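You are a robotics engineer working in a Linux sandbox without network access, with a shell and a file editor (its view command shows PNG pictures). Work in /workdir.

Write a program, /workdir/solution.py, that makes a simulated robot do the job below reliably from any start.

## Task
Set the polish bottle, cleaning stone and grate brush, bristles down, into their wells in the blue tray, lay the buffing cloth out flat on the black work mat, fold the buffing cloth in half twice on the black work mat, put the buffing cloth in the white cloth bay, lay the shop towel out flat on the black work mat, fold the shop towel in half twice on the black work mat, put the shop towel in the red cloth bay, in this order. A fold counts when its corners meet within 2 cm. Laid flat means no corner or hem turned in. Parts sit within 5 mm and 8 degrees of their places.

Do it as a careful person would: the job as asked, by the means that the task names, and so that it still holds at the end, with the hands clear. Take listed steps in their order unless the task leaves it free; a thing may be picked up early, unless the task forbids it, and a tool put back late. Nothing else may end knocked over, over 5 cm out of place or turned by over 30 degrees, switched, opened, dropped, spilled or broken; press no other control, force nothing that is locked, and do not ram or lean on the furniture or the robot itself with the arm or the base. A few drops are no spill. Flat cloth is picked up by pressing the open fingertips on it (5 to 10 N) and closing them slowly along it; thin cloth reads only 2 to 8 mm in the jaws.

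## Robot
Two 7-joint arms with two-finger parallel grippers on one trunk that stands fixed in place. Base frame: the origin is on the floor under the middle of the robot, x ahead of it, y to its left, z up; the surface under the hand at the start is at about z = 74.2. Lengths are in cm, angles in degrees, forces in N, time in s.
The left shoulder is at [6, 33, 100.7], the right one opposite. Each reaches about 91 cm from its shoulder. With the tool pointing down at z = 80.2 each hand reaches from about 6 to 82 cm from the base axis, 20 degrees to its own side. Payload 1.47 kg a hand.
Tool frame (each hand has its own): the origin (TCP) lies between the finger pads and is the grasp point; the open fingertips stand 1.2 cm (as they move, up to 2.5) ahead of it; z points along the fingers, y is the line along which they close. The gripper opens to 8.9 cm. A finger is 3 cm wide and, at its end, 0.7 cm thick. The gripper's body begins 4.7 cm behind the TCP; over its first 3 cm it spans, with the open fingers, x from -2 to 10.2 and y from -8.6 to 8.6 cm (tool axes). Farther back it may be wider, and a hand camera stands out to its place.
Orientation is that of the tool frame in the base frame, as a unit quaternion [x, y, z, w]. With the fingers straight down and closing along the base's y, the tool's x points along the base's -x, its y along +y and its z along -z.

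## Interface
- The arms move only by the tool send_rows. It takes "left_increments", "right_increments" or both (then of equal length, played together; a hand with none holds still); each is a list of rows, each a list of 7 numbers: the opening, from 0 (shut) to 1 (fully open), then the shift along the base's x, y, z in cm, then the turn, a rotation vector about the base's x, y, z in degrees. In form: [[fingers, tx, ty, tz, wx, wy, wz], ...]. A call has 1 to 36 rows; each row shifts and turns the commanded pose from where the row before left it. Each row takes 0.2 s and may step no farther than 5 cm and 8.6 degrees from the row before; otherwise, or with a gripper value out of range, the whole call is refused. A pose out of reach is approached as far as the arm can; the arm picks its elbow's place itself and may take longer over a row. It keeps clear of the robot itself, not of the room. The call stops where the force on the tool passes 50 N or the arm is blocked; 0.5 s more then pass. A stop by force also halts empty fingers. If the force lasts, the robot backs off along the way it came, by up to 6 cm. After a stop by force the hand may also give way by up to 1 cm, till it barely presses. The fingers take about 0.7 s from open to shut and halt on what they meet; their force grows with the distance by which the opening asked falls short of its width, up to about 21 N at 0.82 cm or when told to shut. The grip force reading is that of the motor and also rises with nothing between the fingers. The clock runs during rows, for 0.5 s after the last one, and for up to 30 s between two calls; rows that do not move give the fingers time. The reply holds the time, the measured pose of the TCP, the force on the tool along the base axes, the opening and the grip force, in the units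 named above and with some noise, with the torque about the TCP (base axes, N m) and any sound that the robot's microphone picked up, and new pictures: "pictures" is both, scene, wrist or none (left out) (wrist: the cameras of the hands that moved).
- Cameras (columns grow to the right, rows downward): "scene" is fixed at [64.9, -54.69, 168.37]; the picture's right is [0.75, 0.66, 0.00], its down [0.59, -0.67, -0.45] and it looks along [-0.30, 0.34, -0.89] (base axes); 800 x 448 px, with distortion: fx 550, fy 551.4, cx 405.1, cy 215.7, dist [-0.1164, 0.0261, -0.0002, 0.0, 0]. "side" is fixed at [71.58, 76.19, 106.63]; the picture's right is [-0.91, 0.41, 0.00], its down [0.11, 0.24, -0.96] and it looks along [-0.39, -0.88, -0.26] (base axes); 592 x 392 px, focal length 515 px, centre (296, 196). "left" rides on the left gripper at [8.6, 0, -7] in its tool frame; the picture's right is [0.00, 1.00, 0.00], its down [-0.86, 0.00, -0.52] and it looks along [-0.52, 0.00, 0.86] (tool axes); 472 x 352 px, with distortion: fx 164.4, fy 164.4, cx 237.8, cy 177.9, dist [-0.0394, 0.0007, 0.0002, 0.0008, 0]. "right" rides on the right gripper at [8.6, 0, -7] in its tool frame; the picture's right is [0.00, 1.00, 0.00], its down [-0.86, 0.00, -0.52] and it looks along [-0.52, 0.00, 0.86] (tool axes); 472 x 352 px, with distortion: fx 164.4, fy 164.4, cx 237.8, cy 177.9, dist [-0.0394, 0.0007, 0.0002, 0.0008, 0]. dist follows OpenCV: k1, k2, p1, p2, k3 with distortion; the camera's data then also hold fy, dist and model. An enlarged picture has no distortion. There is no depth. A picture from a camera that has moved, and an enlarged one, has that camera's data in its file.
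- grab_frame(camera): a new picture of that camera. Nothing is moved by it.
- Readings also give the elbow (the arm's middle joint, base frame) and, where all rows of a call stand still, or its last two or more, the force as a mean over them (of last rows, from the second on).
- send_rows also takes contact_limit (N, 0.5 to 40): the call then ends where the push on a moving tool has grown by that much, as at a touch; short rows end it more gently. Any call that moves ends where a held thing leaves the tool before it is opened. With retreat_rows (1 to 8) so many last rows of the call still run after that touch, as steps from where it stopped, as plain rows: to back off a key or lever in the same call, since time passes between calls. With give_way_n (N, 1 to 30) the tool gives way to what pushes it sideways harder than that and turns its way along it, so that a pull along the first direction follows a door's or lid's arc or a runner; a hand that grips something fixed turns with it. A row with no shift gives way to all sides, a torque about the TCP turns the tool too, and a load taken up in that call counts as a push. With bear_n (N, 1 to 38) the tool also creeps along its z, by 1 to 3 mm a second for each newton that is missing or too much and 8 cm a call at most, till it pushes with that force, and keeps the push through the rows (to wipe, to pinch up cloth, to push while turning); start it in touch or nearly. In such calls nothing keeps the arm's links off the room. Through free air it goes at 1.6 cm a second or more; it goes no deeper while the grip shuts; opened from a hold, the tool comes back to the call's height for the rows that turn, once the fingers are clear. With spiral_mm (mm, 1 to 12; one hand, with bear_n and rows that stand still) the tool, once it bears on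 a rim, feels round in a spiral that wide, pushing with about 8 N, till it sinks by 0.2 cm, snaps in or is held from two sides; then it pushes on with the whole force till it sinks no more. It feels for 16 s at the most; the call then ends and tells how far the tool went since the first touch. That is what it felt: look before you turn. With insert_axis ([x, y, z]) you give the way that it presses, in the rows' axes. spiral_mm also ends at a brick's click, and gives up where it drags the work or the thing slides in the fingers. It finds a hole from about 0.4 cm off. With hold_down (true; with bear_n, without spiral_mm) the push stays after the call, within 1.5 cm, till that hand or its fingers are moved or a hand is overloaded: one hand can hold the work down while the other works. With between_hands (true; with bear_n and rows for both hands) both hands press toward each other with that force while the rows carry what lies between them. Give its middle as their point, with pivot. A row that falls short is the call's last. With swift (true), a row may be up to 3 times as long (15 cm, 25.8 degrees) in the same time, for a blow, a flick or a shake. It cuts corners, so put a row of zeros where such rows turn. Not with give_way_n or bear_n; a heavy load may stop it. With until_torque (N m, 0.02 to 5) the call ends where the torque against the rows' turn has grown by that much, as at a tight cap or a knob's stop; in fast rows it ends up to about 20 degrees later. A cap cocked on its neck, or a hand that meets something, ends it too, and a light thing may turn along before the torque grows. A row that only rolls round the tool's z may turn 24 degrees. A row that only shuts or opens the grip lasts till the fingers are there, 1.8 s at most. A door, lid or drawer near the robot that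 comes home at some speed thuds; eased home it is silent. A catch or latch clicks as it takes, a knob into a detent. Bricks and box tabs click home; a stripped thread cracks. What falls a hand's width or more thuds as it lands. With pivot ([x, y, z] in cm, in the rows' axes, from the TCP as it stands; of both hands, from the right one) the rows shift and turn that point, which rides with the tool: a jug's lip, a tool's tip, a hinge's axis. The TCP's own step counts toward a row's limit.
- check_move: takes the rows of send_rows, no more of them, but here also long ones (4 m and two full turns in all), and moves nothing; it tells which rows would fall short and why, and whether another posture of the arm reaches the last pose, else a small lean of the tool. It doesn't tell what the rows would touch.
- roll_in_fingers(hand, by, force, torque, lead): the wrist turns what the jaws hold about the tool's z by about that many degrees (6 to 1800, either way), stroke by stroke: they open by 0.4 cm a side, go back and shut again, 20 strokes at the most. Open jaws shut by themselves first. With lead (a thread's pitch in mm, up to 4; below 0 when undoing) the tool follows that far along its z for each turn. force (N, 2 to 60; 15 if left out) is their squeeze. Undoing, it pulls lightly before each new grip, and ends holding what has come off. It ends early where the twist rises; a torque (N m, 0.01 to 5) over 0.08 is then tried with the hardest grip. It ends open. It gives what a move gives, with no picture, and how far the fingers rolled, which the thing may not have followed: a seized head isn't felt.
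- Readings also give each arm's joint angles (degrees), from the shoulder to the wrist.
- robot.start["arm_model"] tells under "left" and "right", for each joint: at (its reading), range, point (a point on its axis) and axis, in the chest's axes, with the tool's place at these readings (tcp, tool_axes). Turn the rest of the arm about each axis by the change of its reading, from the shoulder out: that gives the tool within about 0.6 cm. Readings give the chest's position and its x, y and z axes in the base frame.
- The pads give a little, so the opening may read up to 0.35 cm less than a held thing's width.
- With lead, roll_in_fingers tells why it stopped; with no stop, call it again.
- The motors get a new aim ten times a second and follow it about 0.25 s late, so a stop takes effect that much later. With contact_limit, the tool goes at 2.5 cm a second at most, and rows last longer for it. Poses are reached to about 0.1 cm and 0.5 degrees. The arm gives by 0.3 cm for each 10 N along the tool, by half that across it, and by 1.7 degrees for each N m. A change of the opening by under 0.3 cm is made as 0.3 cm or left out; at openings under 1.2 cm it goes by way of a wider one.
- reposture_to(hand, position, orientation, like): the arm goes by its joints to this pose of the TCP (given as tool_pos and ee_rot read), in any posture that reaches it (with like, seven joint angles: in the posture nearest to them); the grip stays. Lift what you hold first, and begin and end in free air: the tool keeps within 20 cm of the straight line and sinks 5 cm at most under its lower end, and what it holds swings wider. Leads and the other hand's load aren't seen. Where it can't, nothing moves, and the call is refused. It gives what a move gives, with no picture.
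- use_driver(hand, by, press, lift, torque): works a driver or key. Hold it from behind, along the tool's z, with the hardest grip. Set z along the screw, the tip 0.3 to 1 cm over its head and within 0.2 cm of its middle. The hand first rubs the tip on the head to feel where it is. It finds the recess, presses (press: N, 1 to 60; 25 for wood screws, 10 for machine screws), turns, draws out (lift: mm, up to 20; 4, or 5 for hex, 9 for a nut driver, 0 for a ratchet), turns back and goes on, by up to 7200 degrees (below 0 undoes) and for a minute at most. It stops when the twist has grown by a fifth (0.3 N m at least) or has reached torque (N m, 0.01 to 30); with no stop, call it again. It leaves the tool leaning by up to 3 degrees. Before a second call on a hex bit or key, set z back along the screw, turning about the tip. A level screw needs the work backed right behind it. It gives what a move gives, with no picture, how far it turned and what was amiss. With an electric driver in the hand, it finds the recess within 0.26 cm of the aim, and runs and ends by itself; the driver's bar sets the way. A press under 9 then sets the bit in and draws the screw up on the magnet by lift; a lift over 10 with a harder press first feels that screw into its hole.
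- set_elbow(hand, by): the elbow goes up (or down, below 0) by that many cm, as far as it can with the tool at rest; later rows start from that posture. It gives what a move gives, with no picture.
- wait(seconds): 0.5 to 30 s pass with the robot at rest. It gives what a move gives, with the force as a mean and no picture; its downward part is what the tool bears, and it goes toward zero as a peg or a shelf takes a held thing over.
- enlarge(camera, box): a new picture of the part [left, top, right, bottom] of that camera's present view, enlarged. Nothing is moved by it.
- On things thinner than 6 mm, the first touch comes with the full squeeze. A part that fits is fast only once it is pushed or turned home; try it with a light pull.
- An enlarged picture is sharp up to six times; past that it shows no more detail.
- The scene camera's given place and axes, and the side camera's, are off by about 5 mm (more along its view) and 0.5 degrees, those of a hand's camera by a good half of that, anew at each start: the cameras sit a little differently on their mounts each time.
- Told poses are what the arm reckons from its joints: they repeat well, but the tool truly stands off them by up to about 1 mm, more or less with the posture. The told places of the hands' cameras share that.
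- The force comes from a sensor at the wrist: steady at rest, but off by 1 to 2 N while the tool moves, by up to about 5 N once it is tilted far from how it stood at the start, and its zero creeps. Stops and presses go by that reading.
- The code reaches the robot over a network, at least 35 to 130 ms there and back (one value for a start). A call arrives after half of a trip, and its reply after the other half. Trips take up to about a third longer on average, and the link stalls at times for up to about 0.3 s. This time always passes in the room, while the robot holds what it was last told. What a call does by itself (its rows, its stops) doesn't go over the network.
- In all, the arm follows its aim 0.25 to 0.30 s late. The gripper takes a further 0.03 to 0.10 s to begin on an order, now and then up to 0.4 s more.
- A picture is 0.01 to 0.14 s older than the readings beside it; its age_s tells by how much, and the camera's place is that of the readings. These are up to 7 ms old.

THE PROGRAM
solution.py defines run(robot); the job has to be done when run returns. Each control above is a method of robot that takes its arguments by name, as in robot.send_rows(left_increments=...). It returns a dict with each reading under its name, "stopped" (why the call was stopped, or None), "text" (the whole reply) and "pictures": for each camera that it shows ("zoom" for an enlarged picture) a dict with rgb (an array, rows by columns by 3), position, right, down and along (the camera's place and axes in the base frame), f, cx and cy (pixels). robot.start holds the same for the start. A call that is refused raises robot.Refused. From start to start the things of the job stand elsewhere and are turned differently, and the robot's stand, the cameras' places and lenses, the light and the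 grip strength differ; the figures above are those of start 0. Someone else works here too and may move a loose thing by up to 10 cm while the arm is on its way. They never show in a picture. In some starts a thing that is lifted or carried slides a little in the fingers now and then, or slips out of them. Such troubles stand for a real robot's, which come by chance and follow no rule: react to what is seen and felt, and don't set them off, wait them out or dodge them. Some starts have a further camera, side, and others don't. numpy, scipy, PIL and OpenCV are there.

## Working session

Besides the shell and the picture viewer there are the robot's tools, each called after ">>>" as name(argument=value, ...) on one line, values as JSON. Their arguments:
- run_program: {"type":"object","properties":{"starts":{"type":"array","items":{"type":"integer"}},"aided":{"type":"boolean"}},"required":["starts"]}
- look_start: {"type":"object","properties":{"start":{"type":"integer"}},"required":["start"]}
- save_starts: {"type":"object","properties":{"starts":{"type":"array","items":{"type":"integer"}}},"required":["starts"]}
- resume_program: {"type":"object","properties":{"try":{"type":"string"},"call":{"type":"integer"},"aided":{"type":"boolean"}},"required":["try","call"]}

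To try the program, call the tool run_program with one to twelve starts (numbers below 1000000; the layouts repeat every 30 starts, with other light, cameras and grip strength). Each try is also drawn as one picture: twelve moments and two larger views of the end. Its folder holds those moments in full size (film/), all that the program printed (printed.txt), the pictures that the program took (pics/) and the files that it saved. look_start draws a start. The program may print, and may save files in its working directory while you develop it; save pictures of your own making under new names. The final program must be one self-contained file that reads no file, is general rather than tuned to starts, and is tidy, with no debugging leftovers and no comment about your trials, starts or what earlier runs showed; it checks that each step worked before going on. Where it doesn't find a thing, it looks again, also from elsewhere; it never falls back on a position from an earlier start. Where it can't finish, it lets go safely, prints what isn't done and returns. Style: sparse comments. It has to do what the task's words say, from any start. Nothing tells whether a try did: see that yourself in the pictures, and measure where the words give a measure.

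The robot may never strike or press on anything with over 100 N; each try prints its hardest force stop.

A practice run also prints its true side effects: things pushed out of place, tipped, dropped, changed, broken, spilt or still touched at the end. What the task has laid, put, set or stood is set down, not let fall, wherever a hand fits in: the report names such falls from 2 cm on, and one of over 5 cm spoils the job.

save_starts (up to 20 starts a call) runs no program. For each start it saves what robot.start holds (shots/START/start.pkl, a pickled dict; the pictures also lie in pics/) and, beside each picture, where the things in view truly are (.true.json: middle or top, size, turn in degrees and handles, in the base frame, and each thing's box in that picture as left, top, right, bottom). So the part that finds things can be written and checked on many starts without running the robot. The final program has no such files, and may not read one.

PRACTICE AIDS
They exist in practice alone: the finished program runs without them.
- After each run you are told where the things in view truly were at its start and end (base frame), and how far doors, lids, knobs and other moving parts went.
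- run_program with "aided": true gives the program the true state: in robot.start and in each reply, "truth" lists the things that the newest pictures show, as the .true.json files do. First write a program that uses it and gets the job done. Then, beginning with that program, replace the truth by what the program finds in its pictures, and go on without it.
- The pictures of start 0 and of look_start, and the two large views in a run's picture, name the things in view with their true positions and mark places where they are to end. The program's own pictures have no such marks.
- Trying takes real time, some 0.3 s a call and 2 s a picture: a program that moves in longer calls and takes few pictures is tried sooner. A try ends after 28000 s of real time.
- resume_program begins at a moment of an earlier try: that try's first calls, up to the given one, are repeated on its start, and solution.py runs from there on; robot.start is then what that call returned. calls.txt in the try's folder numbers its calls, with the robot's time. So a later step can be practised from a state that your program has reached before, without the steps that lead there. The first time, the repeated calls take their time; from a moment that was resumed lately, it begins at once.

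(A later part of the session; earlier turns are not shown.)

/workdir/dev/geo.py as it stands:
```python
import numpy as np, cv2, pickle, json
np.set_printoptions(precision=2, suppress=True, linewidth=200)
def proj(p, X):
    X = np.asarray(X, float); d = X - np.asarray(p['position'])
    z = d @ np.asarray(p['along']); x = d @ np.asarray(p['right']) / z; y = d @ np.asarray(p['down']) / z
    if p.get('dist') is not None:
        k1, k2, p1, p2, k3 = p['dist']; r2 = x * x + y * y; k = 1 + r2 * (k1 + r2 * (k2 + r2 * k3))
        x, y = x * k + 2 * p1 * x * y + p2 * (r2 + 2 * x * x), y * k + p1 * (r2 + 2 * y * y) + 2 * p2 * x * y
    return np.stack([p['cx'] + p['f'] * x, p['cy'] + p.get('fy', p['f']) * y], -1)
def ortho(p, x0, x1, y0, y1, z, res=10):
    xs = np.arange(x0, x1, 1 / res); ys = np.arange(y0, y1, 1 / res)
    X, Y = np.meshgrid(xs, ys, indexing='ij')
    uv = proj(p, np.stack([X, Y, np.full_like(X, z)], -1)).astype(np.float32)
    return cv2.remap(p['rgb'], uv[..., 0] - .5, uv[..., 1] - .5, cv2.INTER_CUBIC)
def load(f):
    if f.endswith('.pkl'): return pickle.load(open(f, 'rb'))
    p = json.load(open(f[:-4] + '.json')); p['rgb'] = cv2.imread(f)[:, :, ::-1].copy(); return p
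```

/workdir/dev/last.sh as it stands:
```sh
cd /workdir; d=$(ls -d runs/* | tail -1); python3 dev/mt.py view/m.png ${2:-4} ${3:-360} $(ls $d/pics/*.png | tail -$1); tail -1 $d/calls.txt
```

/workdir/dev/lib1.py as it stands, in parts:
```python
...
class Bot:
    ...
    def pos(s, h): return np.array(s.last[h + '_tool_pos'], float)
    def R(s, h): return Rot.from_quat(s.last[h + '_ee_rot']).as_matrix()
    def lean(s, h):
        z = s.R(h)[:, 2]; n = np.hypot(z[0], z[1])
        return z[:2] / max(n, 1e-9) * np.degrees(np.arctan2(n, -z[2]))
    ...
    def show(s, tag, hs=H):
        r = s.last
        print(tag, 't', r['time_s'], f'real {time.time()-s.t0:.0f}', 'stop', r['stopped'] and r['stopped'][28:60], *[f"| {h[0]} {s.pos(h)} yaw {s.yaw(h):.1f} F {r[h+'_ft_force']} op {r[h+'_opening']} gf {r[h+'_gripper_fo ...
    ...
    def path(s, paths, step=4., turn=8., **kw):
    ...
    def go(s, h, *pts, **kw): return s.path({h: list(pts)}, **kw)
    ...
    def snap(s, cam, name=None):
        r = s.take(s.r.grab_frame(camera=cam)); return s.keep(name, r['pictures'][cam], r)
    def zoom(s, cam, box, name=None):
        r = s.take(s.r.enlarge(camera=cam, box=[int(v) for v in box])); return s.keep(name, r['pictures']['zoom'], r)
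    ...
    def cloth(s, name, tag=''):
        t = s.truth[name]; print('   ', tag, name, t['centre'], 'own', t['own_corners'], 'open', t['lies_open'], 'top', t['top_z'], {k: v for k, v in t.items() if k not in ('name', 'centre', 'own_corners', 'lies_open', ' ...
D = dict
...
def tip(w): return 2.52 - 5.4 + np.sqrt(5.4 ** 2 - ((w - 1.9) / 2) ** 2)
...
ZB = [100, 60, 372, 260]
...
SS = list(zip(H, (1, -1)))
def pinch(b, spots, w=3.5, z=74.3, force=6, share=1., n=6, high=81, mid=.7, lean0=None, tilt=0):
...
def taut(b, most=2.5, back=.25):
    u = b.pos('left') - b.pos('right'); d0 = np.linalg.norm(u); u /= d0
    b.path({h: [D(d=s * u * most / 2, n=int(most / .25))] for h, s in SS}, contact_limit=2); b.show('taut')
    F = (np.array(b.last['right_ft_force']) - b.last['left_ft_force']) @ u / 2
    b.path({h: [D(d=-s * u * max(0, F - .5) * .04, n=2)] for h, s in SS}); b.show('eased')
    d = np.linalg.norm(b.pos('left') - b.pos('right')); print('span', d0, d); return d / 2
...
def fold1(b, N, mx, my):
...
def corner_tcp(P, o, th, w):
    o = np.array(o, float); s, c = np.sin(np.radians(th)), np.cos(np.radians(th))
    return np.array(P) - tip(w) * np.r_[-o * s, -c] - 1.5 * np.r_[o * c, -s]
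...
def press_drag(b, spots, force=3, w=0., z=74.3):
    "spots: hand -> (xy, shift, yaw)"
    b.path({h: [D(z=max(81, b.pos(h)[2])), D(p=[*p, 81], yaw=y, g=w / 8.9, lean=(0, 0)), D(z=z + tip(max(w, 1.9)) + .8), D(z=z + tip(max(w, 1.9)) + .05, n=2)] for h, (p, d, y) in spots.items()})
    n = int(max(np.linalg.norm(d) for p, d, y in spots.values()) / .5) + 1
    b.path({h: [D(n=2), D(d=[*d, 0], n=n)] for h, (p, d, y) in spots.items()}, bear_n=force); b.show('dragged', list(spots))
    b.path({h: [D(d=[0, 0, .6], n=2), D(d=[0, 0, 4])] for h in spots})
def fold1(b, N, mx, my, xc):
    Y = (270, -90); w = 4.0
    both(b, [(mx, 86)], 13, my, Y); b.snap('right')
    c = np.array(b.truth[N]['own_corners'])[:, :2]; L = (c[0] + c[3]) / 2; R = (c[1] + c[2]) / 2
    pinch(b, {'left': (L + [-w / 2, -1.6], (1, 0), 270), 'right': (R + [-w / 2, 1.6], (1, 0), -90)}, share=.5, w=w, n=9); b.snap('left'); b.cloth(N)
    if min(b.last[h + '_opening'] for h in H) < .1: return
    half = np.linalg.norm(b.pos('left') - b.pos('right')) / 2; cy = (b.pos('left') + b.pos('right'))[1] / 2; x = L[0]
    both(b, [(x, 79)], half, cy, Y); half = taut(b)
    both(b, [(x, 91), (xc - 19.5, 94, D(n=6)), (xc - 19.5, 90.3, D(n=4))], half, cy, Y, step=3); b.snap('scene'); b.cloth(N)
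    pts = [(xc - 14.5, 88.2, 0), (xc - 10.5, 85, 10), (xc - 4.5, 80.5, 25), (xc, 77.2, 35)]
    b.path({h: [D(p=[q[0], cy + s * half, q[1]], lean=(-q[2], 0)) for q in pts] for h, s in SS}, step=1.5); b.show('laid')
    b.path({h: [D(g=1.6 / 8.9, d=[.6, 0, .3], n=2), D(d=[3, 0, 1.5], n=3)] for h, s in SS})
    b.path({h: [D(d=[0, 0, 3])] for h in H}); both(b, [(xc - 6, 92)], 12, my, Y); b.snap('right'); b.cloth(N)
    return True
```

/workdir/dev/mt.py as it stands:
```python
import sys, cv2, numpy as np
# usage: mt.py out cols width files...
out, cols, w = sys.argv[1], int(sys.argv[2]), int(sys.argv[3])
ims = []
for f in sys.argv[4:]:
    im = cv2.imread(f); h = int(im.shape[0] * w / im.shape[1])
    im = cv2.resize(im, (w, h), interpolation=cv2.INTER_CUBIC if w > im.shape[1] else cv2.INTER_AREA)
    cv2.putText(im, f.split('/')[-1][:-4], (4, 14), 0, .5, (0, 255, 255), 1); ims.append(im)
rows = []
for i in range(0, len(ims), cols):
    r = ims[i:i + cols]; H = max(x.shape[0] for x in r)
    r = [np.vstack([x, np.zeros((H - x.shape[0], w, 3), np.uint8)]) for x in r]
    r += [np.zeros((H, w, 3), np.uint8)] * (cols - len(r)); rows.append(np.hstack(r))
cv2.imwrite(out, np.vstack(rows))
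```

>>> resume_program(try="runs/027_start8", call=42, aided=true)

```text
start 8: the program ran to its end; ended at 99 s after 12 calls; force stops 0; side effects: buff cloth is still touched; picture: runs/028_start8/film.png
truly, at the start (base frame, cm): polish bottle middle [54.2, -4.1, 80.1], turned 105.0 degrees; cleaning stone middle [52.4, -17.3, 76.3], turned -41.0 degrees; grate brush middle [35.8, -12.0, 76.1], turned 14.0 degrees; buffing cloth middle [37.0, 22.6, 74.6], its own corners [[26.5, 36.2, 74.1], [28.3, 9.6, 74.1], [46.9, 9.1, 74.1], [46.5, 35.3, 74.1]], 62% lying open; black work mat top [45.6, -11.1, 74.2], turned -90.0 degrees; white cloth bay top [36.6, -45.3, 74.3], turned -90.0 degrees; shop towel middle [62.3, 23.3, 74.9], its own corners [[54.3, 36.2, 74.1], [50.6, 10.3, 74.2], [72.7, 11.2, 74.1], [72.6, 36.9, 74.1]], 61% lying open; red cloth bay top [54.6, -45.3, 74.3], turned -90.0 degrees; care kit tray middle [45.6, -42.1, 75.5], turned -90.0 degrees
truly, at the end (base frame, cm): polish bottle middle [32.7, -32.6, 80.3], turned 105.0 degrees; cleaning stone middle [41.6, -32.6, 76.5], turned -89.0 degrees; grate brush middle [54.8, -32.6, 76.4], turned 90.0 degrees; buffing cloth middle [44.9, -10.5, 74.3], its own corners [[30.6, 3.8, 74.3], [32.2, -24.3, 74.3], [57.0, -24.6, 74.3], [58.0, 3.3, 74.3]], 96% lying open; black work mat top [45.6, -11.1, 74.2], turned -90.0 degrees; white cloth bay top [36.6, -45.3, 74.3], turned -90.0 degrees; shop towel middle [62.3, 23.3, 74.9], its own corners [[54.3, 36.2, 74.1], [50.6, 10.3, 74.2], [72.7, 11.2, 74.1], [72.6, 36.9, 74.1]], 61% lying open; red cloth bay top [54.6, -45.3, 74.3], turned -90.0 degrees; care kit tray middle [45.6, -42.1, 75.5], turned -90.0 degrees
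dragged t 83.0 real 8 stop None | l [31.6   2.43 76.76] yaw 270.3 F [2.2, 0.3, 2.8] op 0.0 gf 17.8 | r [ 31.61 -21.88  76.74] yaw -89.9 F [3.3, 1.2, 4.2] op 0.0 gf 17.5
     buffing cloth [45.0, -10.3, 74.3] own [[30.4, 4.3, 74.3], [30.5, -23.8, 74.3], [58.4, -24.2, 74.3], [58.4, 3.7, 74.3]] open 1.0 top 74.9 {}
half t 98.3 real 31 stop None | l [44.5   2.3  76.82] yaw 269.8 F [-0.3, -0.1, 5.9] op 0.6 gf 0.0 | r [ 44.61 -22.27  76.83] yaw -89.7 F [-0.2, 0.7, 4.9] op 0.6 gf 1.5
pinched t 99.3 real 33 stop None | l [44.45  2.3  76.76] yaw 269.8 F [-1.2, 0.3, 7.4] op 0.0 gf 13.5 | r [ 44.61 -22.28  76.82] yaw -89.7 F [0.2, 0.8, 4.1] op 0.21 gf 21.2
     buffing cloth [44.9, -10.5, 74.3] own [[30.6, 3.8, 74.3], [32.2, -24.3, 74.3], [57.0, -24.6, 74.3], [58.0, 3.3, 74.3]] open 0.96 top 75.3 {}
```

```bash
sh /workdir/dev/last.sh 5 3 400
```

```text
54 99.3 s grab_frame
```

View /workdir/view/m.png

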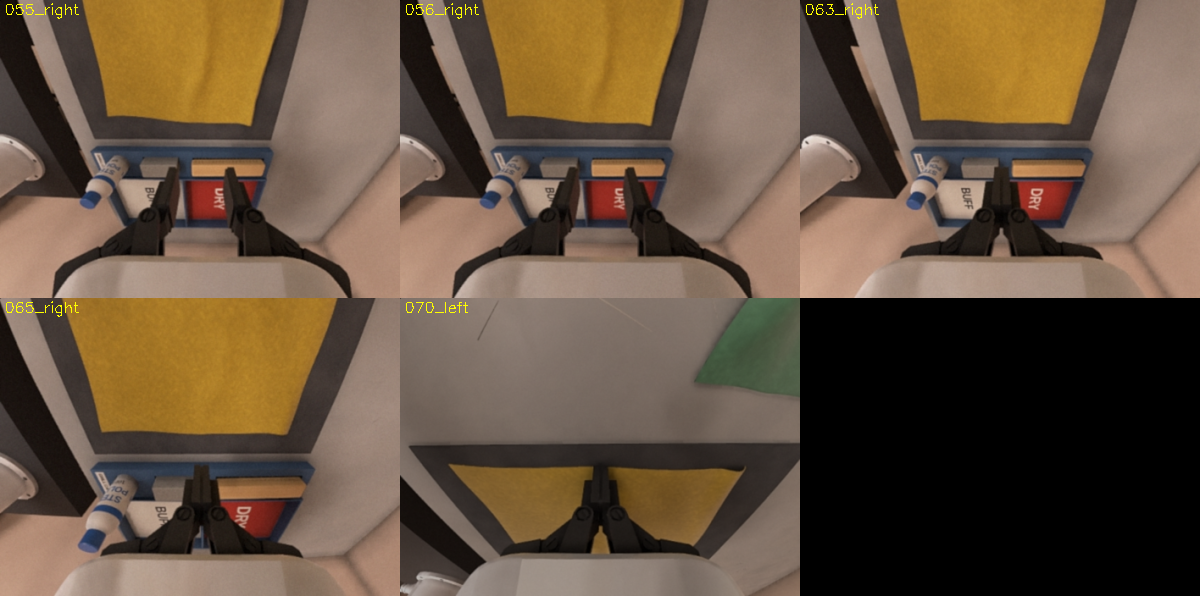

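```bash
cd /workdir; sed -n 43,50p runs/028_start8/calls.txt | tr '\n' ';'; cat > dev/e21.py <<'EOF'
def run(robot):
    b = Bot(robot); N = 'buffing cloth'; mx, my = 45.6, -11.1
    b.show = lambda *a: None
    def C(): b.zoom('scene', [0, 0, 800, 448]); return np.array(b.truth[N]['own_corners'])[:, :2]
    c = C()
    for k, (w, f) in enumerate(((4, 9.5), (3.4, 9.5), (4.6, 6), (4.6, 9.5), (4, 9.5))):
        L = (c[0] + c[3]) / 2; R = (c[1] + c[2]) / 2
        pinch(b, {'left': (L + [-w / 2, -1.6], (1, 0), 270), 'right': (R + [-w / 2, 1.6], (1, 0), -90)}, share=.5, w=w, n=9, force=f, high=79)
        op = [(b.last[h + '_opening'], b.last[h + '_gripper_force']) for h in H]; c1 = C()
        print(w, f, op, 'left', c1[0, 0] - b.pos('left')[0], c1[3, 0] - b.pos('left')[0], 'right', c1[1, 0] - b.pos('right')[0], c1[2, 0] - b.pos('right')[0])
        b.path({h: [D(g=(w + .3) / 8.9, n=6)] for h in H}, bear_n=4); b.path({h: [D(d=[0, 0, 2], n=2)] for h in H}); c = C(); b.cloth(N)
        if k % 2 == 0: press_drag(b, {'left': (c[3] + [-1.6, -2], (2.5, .2), 270), 'right': (c[2] + [-1.6, 2], (2.5, -.2), -90)})
        else: press_drag(b, {'left': (c[0] + [1.6, -2], (-2.5, .2), 270), 'right': (c[1] + [1.6, 2], (-2.5, -.2), -90)})
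        c = C(); b.cloth(N)
EOF
cat dev/lib1.py dev/e21.py > solution.py
```

```text
43 78.0 s grab_frame;44 80.6 s send_rows;45 83.0 s send_rows;46 84.2 s send_rows;47 85.8 s send_rows;48 85.9 s grab_frame;49 87.0 s send_rows;50 87.1 s grab_frame;
```

>>> resume_program(try="runs/028_start8", call=48, aided=true)

```text
start 8: the program ran to its end; ended at 240 s after 72 calls; force stops 0; side effects: none; picture: runs/029_start8/film.png
truly, at the start (base frame, cm): polish bottle middle [54.2, -4.1, 80.1], turned 105.0 degrees; cleaning stone middle [52.4, -17.3, 76.3], turned -41.0 degrees; grate brush middle [35.8, -12.0, 76.1], turned 14.0 degrees; buffing cloth middle [37.0, 22.6, 74.6], its own corners [[26.5, 36.2, 74.1], [28.3, 9.6, 74.1], [46.9, 9.1, 74.1], [46.5, 35.3, 74.1]], 62% lying open; black work mat top [45.6, -11.1, 74.2], turned -90.0 degrees; white cloth bay top [36.6, -45.3, 74.3], turned -90.0 degrees; shop towel middle [62.3, 23.3, 74.9], its own corners [[54.3, 36.2, 74.1], [50.6, 10.3, 74.2], [72.7, 11.2, 74.1], [72.6, 36.9, 74.1]], 61% lying open; red cloth bay top [54.6, -45.3, 74.3], turned -90.0 degrees; care kit tray middle [45.6, -42.1, 75.5], turned -90.0 degrees
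truly, at the end (base frame, cm): polish bottle middle [32.7, -32.6, 80.3], turned 105.0 degrees; cleaning stone middle [41.6, -32.6, 76.5], turned -89.0 degrees; grate brush middle [54.8, -32.6, 76.4], turned 90.0 degrees; buffing cloth middle [46.7, -10.4, 74.3], its own corners [[33.4, 4.4, 74.3], [32.9, -23.7, 74.3], [59.6, -24.6, 74.3], [60.0, 3.4, 74.3]], 97% lying open; black work mat top [45.6, -11.1, 74.2], turned -90.0 degrees; white cloth bay top [36.6, -45.3, 74.3], turned -90.0 degrees; shop towel middle [62.3, 23.3, 74.9], its own corners [[54.3, 36.2, 74.1], [50.6, 10.3, 74.2], [72.7, 11.2, 74.1], [72.6, 36.9, 74.1]], 61% lying open; red cloth bay top [54.6, -45.3, 74.3], turned -90.0 degrees; care kit tray middle [45.6, -42.1, 75.5], turned -90.0 degrees; polish carton middle [85.2, 34.1, 80.5], turned -88.0 degrees
weak0 0.73 2.1
weak0 0.73 2.0
4 9.5 [(0.31, 3.0), (0.23, 9.0)] left -12.700000000000003 12.199999999999996 right -12.57 12.329999999999998
     buffing cloth [44.9, -10.1, 74.4] own [[31.8, 4.5, 74.3], [32.0, -23.6, 74.3], [56.9, -24.2, 74.3], [56.8, 3.6, 74.3]] open 0.92 top 76.0 {}
     buffing cloth [45.9, -10.2, 74.3] own [[31.8, 4.5, 74.3], [31.9, -23.6, 74.3], [59.2, -24.4, 74.3], [59.3, 3.6, 74.3]] open 1.0 top 75.0 {}
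weak0 0.65 3.1
weak0 0.73 2.9
3.4 9.5 [(0.23, 4.8), (0.23, 6.7)] left -12.699999999999996 12.100000000000001 right -12.589999999999996 12.61
     buffing cloth [46.0, -10.2, 74.4] own [[33.1, 4.5, 74.3], [33.1, -23.6, 74.3], [58.3, -24.2, 74.3], [57.8, 3.7, 74.3]] open 0.92 top 75.9 {}
     buffing cloth [45.1, -10.2, 74.3] own [[31.2, 4.5, 74.3], [30.8, -23.6, 74.3], [58.3, -24.2, 74.3], [57.8, 3.7, 74.3]] open 0.99 top 75.0 {}
4.6 6 [(0.21, 21.6), (0.21, 21.3)] left -12.270000000000003 12.129999999999995 right -12.130000000000003 12.57
     buffing cloth [45.1, -10.3, 74.5] own [[32.5, 4.4, 74.3], [32.6, -23.8, 74.3], [57.2, -24.3, 74.3], [56.8, 3.6, 74.3]] open 0.9 top 75.8 {}
     buffing cloth [46.2, -10.3, 74.3] own [[32.5, 4.4, 74.3], [32.5, -23.8, 74.3], [59.5, -24.3, 74.3], [59.3, 3.6, 74.3]] open 0.98 top 75.4 {}
weak0 0.65 3.1
weak0 0.6 3.3
4.6 9.5 [(0.21, 22.1), (0.21, 21.9)] left -12.760000000000005 11.739999999999995 right -12.660000000000004 12.14
     buffing cloth [46.2, -10.3, 74.5] own [[33.3, 4.4, 74.3], [33.3, -23.8, 74.3], [58.1, -24.4, 74.3], [57.8, 3.6, 74.3]] open 0.9 top 76.3 {}
     buffing cloth [45.3, -10.3, 74.4] own [[31.3, 4.4, 74.3], [31.2, -23.8, 74.3], [58.1, -24.4, 74.3], [57.8, 3.6, 74.3]] open 0.97 top 75.7 {}
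weak0 0.47 2.5
weak0 0.68 3.3
4 9.5 [(0.21, 11.7), (0.21, 21.7)] left -11.270000000000003 13.029999999999994 right -11.990000000000002 12.409999999999997
     buffing cloth [45.8, -10.4, 74.5] own [[33.4, 4.4, 74.3], [32.9, -23.7, 74.3], [57.3, -24.6, 74.3], [57.8, 3.3, 74.3]] open 0.89 top 76.1 {}
     buffing cloth [46.7, -10.4, 74.3] own [[33.4, 4.4, 74.3], [32.9, -23.7, 74.3], [59.6, -24.6, 74.3], [60.0, 3.4, 74.3]] open 0.97 top 75.5 {}
```

```bash
cd /workdir; cat $(ls -d runs/* | tail -1)/printed.txt | cut -c1-200 | head -5
```

```text
weak0 0.73 2.1
weak0 0.73 2.0
4 9.5 [(0.31, 3.0), (0.23, 9.0)] left -12.700000000000003 12.199999999999996 right -12.57 12.329999999999998
     buffing cloth [44.9, -10.1, 74.4] own [[31.8, 4.5, 74.3], [32.0, -23.6, 74.3], [56.9, -24.2, 74.3], [56.8, 3.6, 74.3]] open 0.92 top 76.0 {}
     buffing cloth [45.9, -10.2, 74.3] own [[31.8, 4.5, 74.3], [31.9, -23.6, 74.3], [59.2, -24.4, 74.3], [59.3, 3.6, 74.3]] open 1.0 top 75.0 {}
```

```bash
cd /workdir; cat >> dev/lib1.py <<'EOF'
def finish_grip(b, hands):
    b.path({h: [D(d=-.22 * b.R(h)[:, 2], n=2)] for h in hands}); b.path({h: [D(g=0)] for h in hands})
    for k in range(3):
        weak = [h for h in hands if b.last[h + '_gripper_force'] < 11]
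        if not weak: break
        print('weak', [(b.last[h + '_opening'], b.last[h + '_gripper_force']) for h in weak])
        b.path({h: [D(g=(b.last[h + '_opening'] + .4) / 8.9)] for h in weak}); b.path({h: [D(g=0)] for h in weak})
    b.show('pinched', hands)
def pinch(b, spots, w=4.6, z=74.3, force=6.5, share=1., n=9, high=81, mid=.7, tilt=0):
    P = {}
    for h, (inner, out, yaw) in spots.items():
        out = np.array(out, float); P[h] = (np.array(inner) + out * w / 2, out, yaw, -out * tilt)
    b.path({h: [D(z=max(high, b.pos(h)[2])), D(p=[*c, high], yaw=yaw, g=w / 8.9, lean=lean), D(z=z + tip(w) + .8), D(z=z + tip(w) + .05, n=2)] for h, (c, out, yaw, lean) in P.items()})
    b.path({h: [D(n=3), D(g=mid / 8.9, d=-(share - .5) * np.r_[out, 0] * (w - mid), n=n)] for h, (c, out, yaw, lean) in P.items()}, bear_n=force); b.show('half', list(P))
    finish_grip(b, list(P))
def pinch2(b, spots, w=4.6, force=6, n=9, mid=.7, high=83):
    P = {h: (corner_tcp(p, o, th, w), -np.array(o, float) * th, y) for h, (p, o, th, y) in spots.items()}
    b.path({h: [D(z=max(high, b.pos(h)[2])), D(p=[*c[:2], high], yaw=y, g=w / 8.9, lean=l), D(p=c + [0, 0, .8]), D(p=c + [0, 0, .05], n=2)] for h, (c, l, y) in P.items()})
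    b.path({h: [D(n=3), D(g=mid / 8.9, n=n)] for h in P}, bear_n=force); b.show('half', list(P))
    finish_grip(b, list(P))
EOF
sed -i 's/Y = (270, -90); w = 4.0/Y = (270, -90); w = 4.6/' dev/lib1.py
cat > dev/e20.py <<'EOF'
def run(robot):
    b = Bot(robot); N = 'buffing cloth'; mx, my = 45.6, -11.1; b.snap('right')
    if not fold1(b, N, mx, my, 49): return
    c = np.array(b.truth[N]['own_corners'])[:, :2]; M = c.mean(0); h = 'right'; print(M)
    b.path({'left': [D(p=[54, 10, 92], yaw=180)], 'right': [D(p=[M[0] + 3, M[1], 92], yaw=0, g=.6)]})
    b.go(h, D(z=80)); b.zoom(h, [100, 20, 372, 220], 'z1')
EOF
cat dev/lib1.py dev/e20.py > solution.py
```

```text
(no output)
```

>>> resume_program(try="runs/028_start8", call=48, aided=true)

```text
start 8: the program ran to its end; ended at 116 s after 21 calls; force stops 0; side effects: none; picture: runs/030_start8/film.png
truly, at the start (base frame, cm): polish bottle middle [54.2, -4.1, 80.1], turned 105.0 degrees; cleaning stone middle [52.4, -17.3, 76.3], turned -41.0 degrees; grate brush middle [35.8, -12.0, 76.1], turned 14.0 degrees; buffing cloth middle [37.0, 22.6, 74.6], its own corners [[26.5, 36.2, 74.1], [28.3, 9.6, 74.1], [46.9, 9.1, 74.1], [46.5, 35.3, 74.1]], 62% lying open; black work mat top [45.6, -11.1, 74.2], turned -90.0 degrees; white cloth bay top [36.6, -45.3, 74.3], turned -90.0 degrees; shop towel middle [62.3, 23.3, 74.9], its own corners [[54.3, 36.2, 74.1], [50.6, 10.3, 74.2], [72.7, 11.2, 74.1], [72.6, 36.9, 74.1]], 61% lying open; red cloth bay top [54.6, -45.3, 74.3], turned -90.0 degrees; care kit tray middle [45.6, -42.1, 75.5], turned -90.0 degrees
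truly, at the end (base frame, cm): polish bottle middle [32.7, -32.6, 80.3], turned 105.0 degrees; cleaning stone middle [41.6, -32.6, 76.5], turned -89.0 degrees; grate brush middle [54.8, -32.6, 76.4], turned 90.0 degrees; buffing cloth middle [41.8, -10.2, 74.4], its own corners [[35.1, 4.4, 74.7], [35.1, -23.7, 75.1], [35.3, -23.8, 75.0], [35.3, 3.5, 74.6]], 53% lying open; black work mat top [45.6, -11.1, 74.2], turned -90.0 degrees; white cloth bay top [36.6, -45.3, 74.3], turned -90.0 degrees; shop towel middle [62.3, 23.3, 74.9], its own corners [[54.3, 36.2, 74.1], [50.6, 10.3, 74.2], [72.7, 11.2, 74.1], [72.6, 36.9, 74.1]], 61% lying open; red cloth bay top [54.6, -45.3, 74.3], turned -90.0 degrees; care kit tray middle [45.6, -42.1, 75.5], turned -90.0 degrees; polish carton middle [85.2, 34.1, 80.5], turned -88.0 degrees
half t 94.0 real 14 stop None | l [44.45  2.31 76.83] yaw 270.0 F [-0.1, 0.2, 5.1] op 0.57 gf 1.0 | r [ 44.54 -22.3   76.82] yaw -90.3 F [-1.5, 0.3, 7.7] op 0.65 gf 1.3
pinched t 96.0 real 18 stop None | l [44.41  2.33 76.82] yaw 270.0 F [1.8, -0.2, 2.3] op 0.21 gf 21.8 | r [ 44.53 -22.31  76.84] yaw -90.3 F [0.2, 0.0, 0.0] op 0.21 gf 21.7
     buffing cloth [44.7, -10.2, 74.4] own [[31.7, 4.3, 74.3], [32.0, -23.8, 74.3], [56.7, -24.2, 74.3], [56.4, 3.7, 74.3]] open 0.92 top 75.6 {}
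taut t 98.5 real 23 stop : the force on the tool changed  | l [44.35  2.64 78.88] yaw 269.8 F [0.0, -0.8, 0.0] op 0.21 gf 21.9 | r [ 44.38 -22.61  78.92] yaw -89.8 F [0.4, 1.3, -0.3] op 0.21 gf 22.1
eased t 99.5 real 25 stop None | l [44.35  2.63 78.88] yaw 269.8 F [0.1, -0.9, -0.1] op 0.21 gf 22.4 | r [ 44.38 -22.61  78.93] yaw -89.8 F [0.3, 1.0, -0.4] op 0.21 gf 22.1
span 24.800165322029606 25.24006735331742
     buffing cloth [29.7, -10.2, 82.0] own [[29.1, 4.4, 75.2], [28.8, -23.7, 75.2], [29.7, -23.9, 75.7], [29.7, 3.5, 75.9]] open 0.1 top 89.1 {}
laid t 107.2 real 47 stop None | l [48.99  2.66 77.15] yaw 269.7 F [1.0, -1.8, 0.0] op 0.21 gf 21.4 | r [ 48.94 -22.6   77.17] yaw -89.8 F [-0.2, 0.8, -0.2] op 0.21 gf 22.0
     buffing cloth [41.8, -10.2, 74.4] own [[35.1, 4.4, 74.7], [35.1, -23.7, 75.1], [35.3, -23.8, 75.0], [35.3, 3.5, 74.6]] open 0.53 top 75.4 {}
[35.2 -9.9]
```

```bash
sh /workdir/dev/last.sh 4 4 380
```

```text
69 115.8 s enlarge
```

View /workdir/view/m.png

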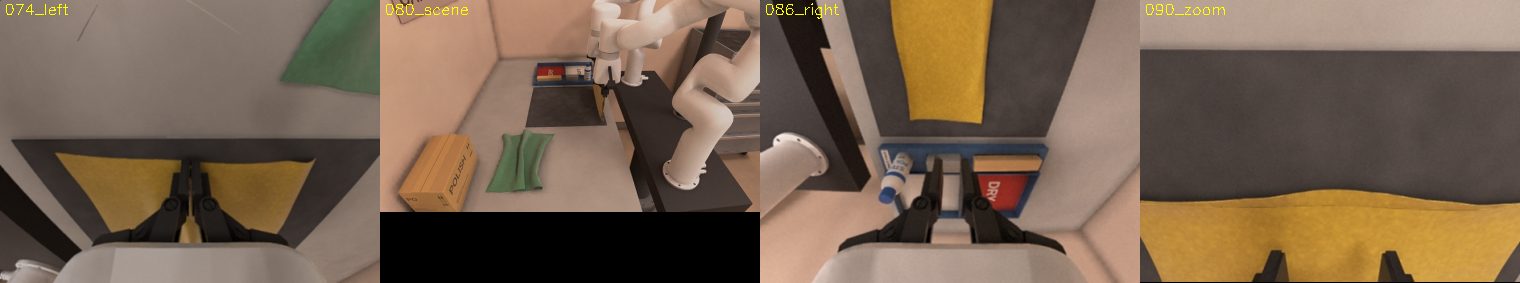

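```bash
cd /workdir; cat >> dev/lib1.py <<'EOF'
def fold2_lay(b, N, yc, dy=1):
    "yc: where the crease ends"
    P0 = {h: b.pos(h) for h in H}; L0 = {h: b.lean(h) for h in H}
    b.path({h: [D(d=[0, 0, 3])] for h in H}, step=2); taut(b, 1.5); b.zoom('right', ZB); b.zoom('left', ZB); P1 = {h: b.pos(h) for h in H}
    b.path({h: [D(z=P0[h][2] + 14.2)] for h in H}, step=2); b.show('up'); b.zoom('right', ZB); b.zoom('left', ZB); b.cloth(N)
    pts = [(-18, 15, 10), (-18, 13.4, 10), (-13.5, 11.4, 10), (-9.5, 8.2, 12), (-4, 3.7, 20), (0, .6, 28)]
    b.path({h: [D(p=[P1[h][0], yc + dy * q[0], P0[h][2] + q[1]], lean=L0[h] + (0, -dy * q[2])) for q in pts] for h in H}, step=1.5); b.show('laid'); b.zoom('right', ZB); b.cloth(N)
    if b.pos('left')[2] > 80: print(b.last['text']); return
    b.path({h: [D(g=1.8 / 8.9, d=[0, dy * .6, .3], n=2), D(d=[0, dy * 3, 1.5], n=3)] for h, s in SS})
    b.path({h: [D(d=[0, 0, 3]), D(d=[s * 1, s * 10, 8], lean=(0, 0))] for h, s in SS}); b.snap('left'); b.snap('right'); b.cloth(N)
EOF
cat > dev/e18.py <<'EOF'
def run(robot):
    b = Bot(robot); N = 'buffing cloth'; my = -9.9; h = 'right'
    press_drag(b, {h: ([36.9, my], (1.2, 0), 0)}, force=2.5, z=74.4)
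    b.go(h, D(p=[38.2, my, 80], g=.6)); b.zoom(h, [100, 20, 372, 220], 'z1'); b.cloth(N)
    b.path({'left': [D(p=[54, -5, 90], yaw=180, lean=(-12, 0))], 'right': [D(p=[35, my, 86], lean=(12, 0))]})
    pinch2(b, {'left': ([48.9, my, 74.4], (1, 0), 14, 180), 'right': ([34.9, my, 74.3], (-1, 0), 14, 0)})
    b.zoom('right', ZB); b.zoom('left', ZB)
    if min(b.last[h + '_opening'] for h in H) < .1: return
    fold2_lay(b, N, 0)
EOF
cat dev/lib1.py dev/e18.py > solution.py; python3 - <<EOF
import sys; sys.path.insert(0,'dev')
from geo import *
o=ortho(load('runs/030_start8/z1.pkl'),32,38,-17,-2,74.35,res=40).astype(float).mean(2)
print(np.c_[32+np.arange(80,160,4)/40, o[80:160:4,275:295].mean(1)].T)
EOF
```

```text
[[ 34.    34.1   34.2   34.3   34.4   34.5   34.6   34.7   34.8   34.9   35.    35.1   35.2   35.3   35.4   35.5   35.6   35.7   35.8   35.9 ]
 [ 64.47  62.95  60.72  58.23  56.8   52.83  44.35  97.88 125.92 122.03 125.48 124.88 125.32 123.55 123.22 124.83 123.7  121.45 106.05 125.35]]
```

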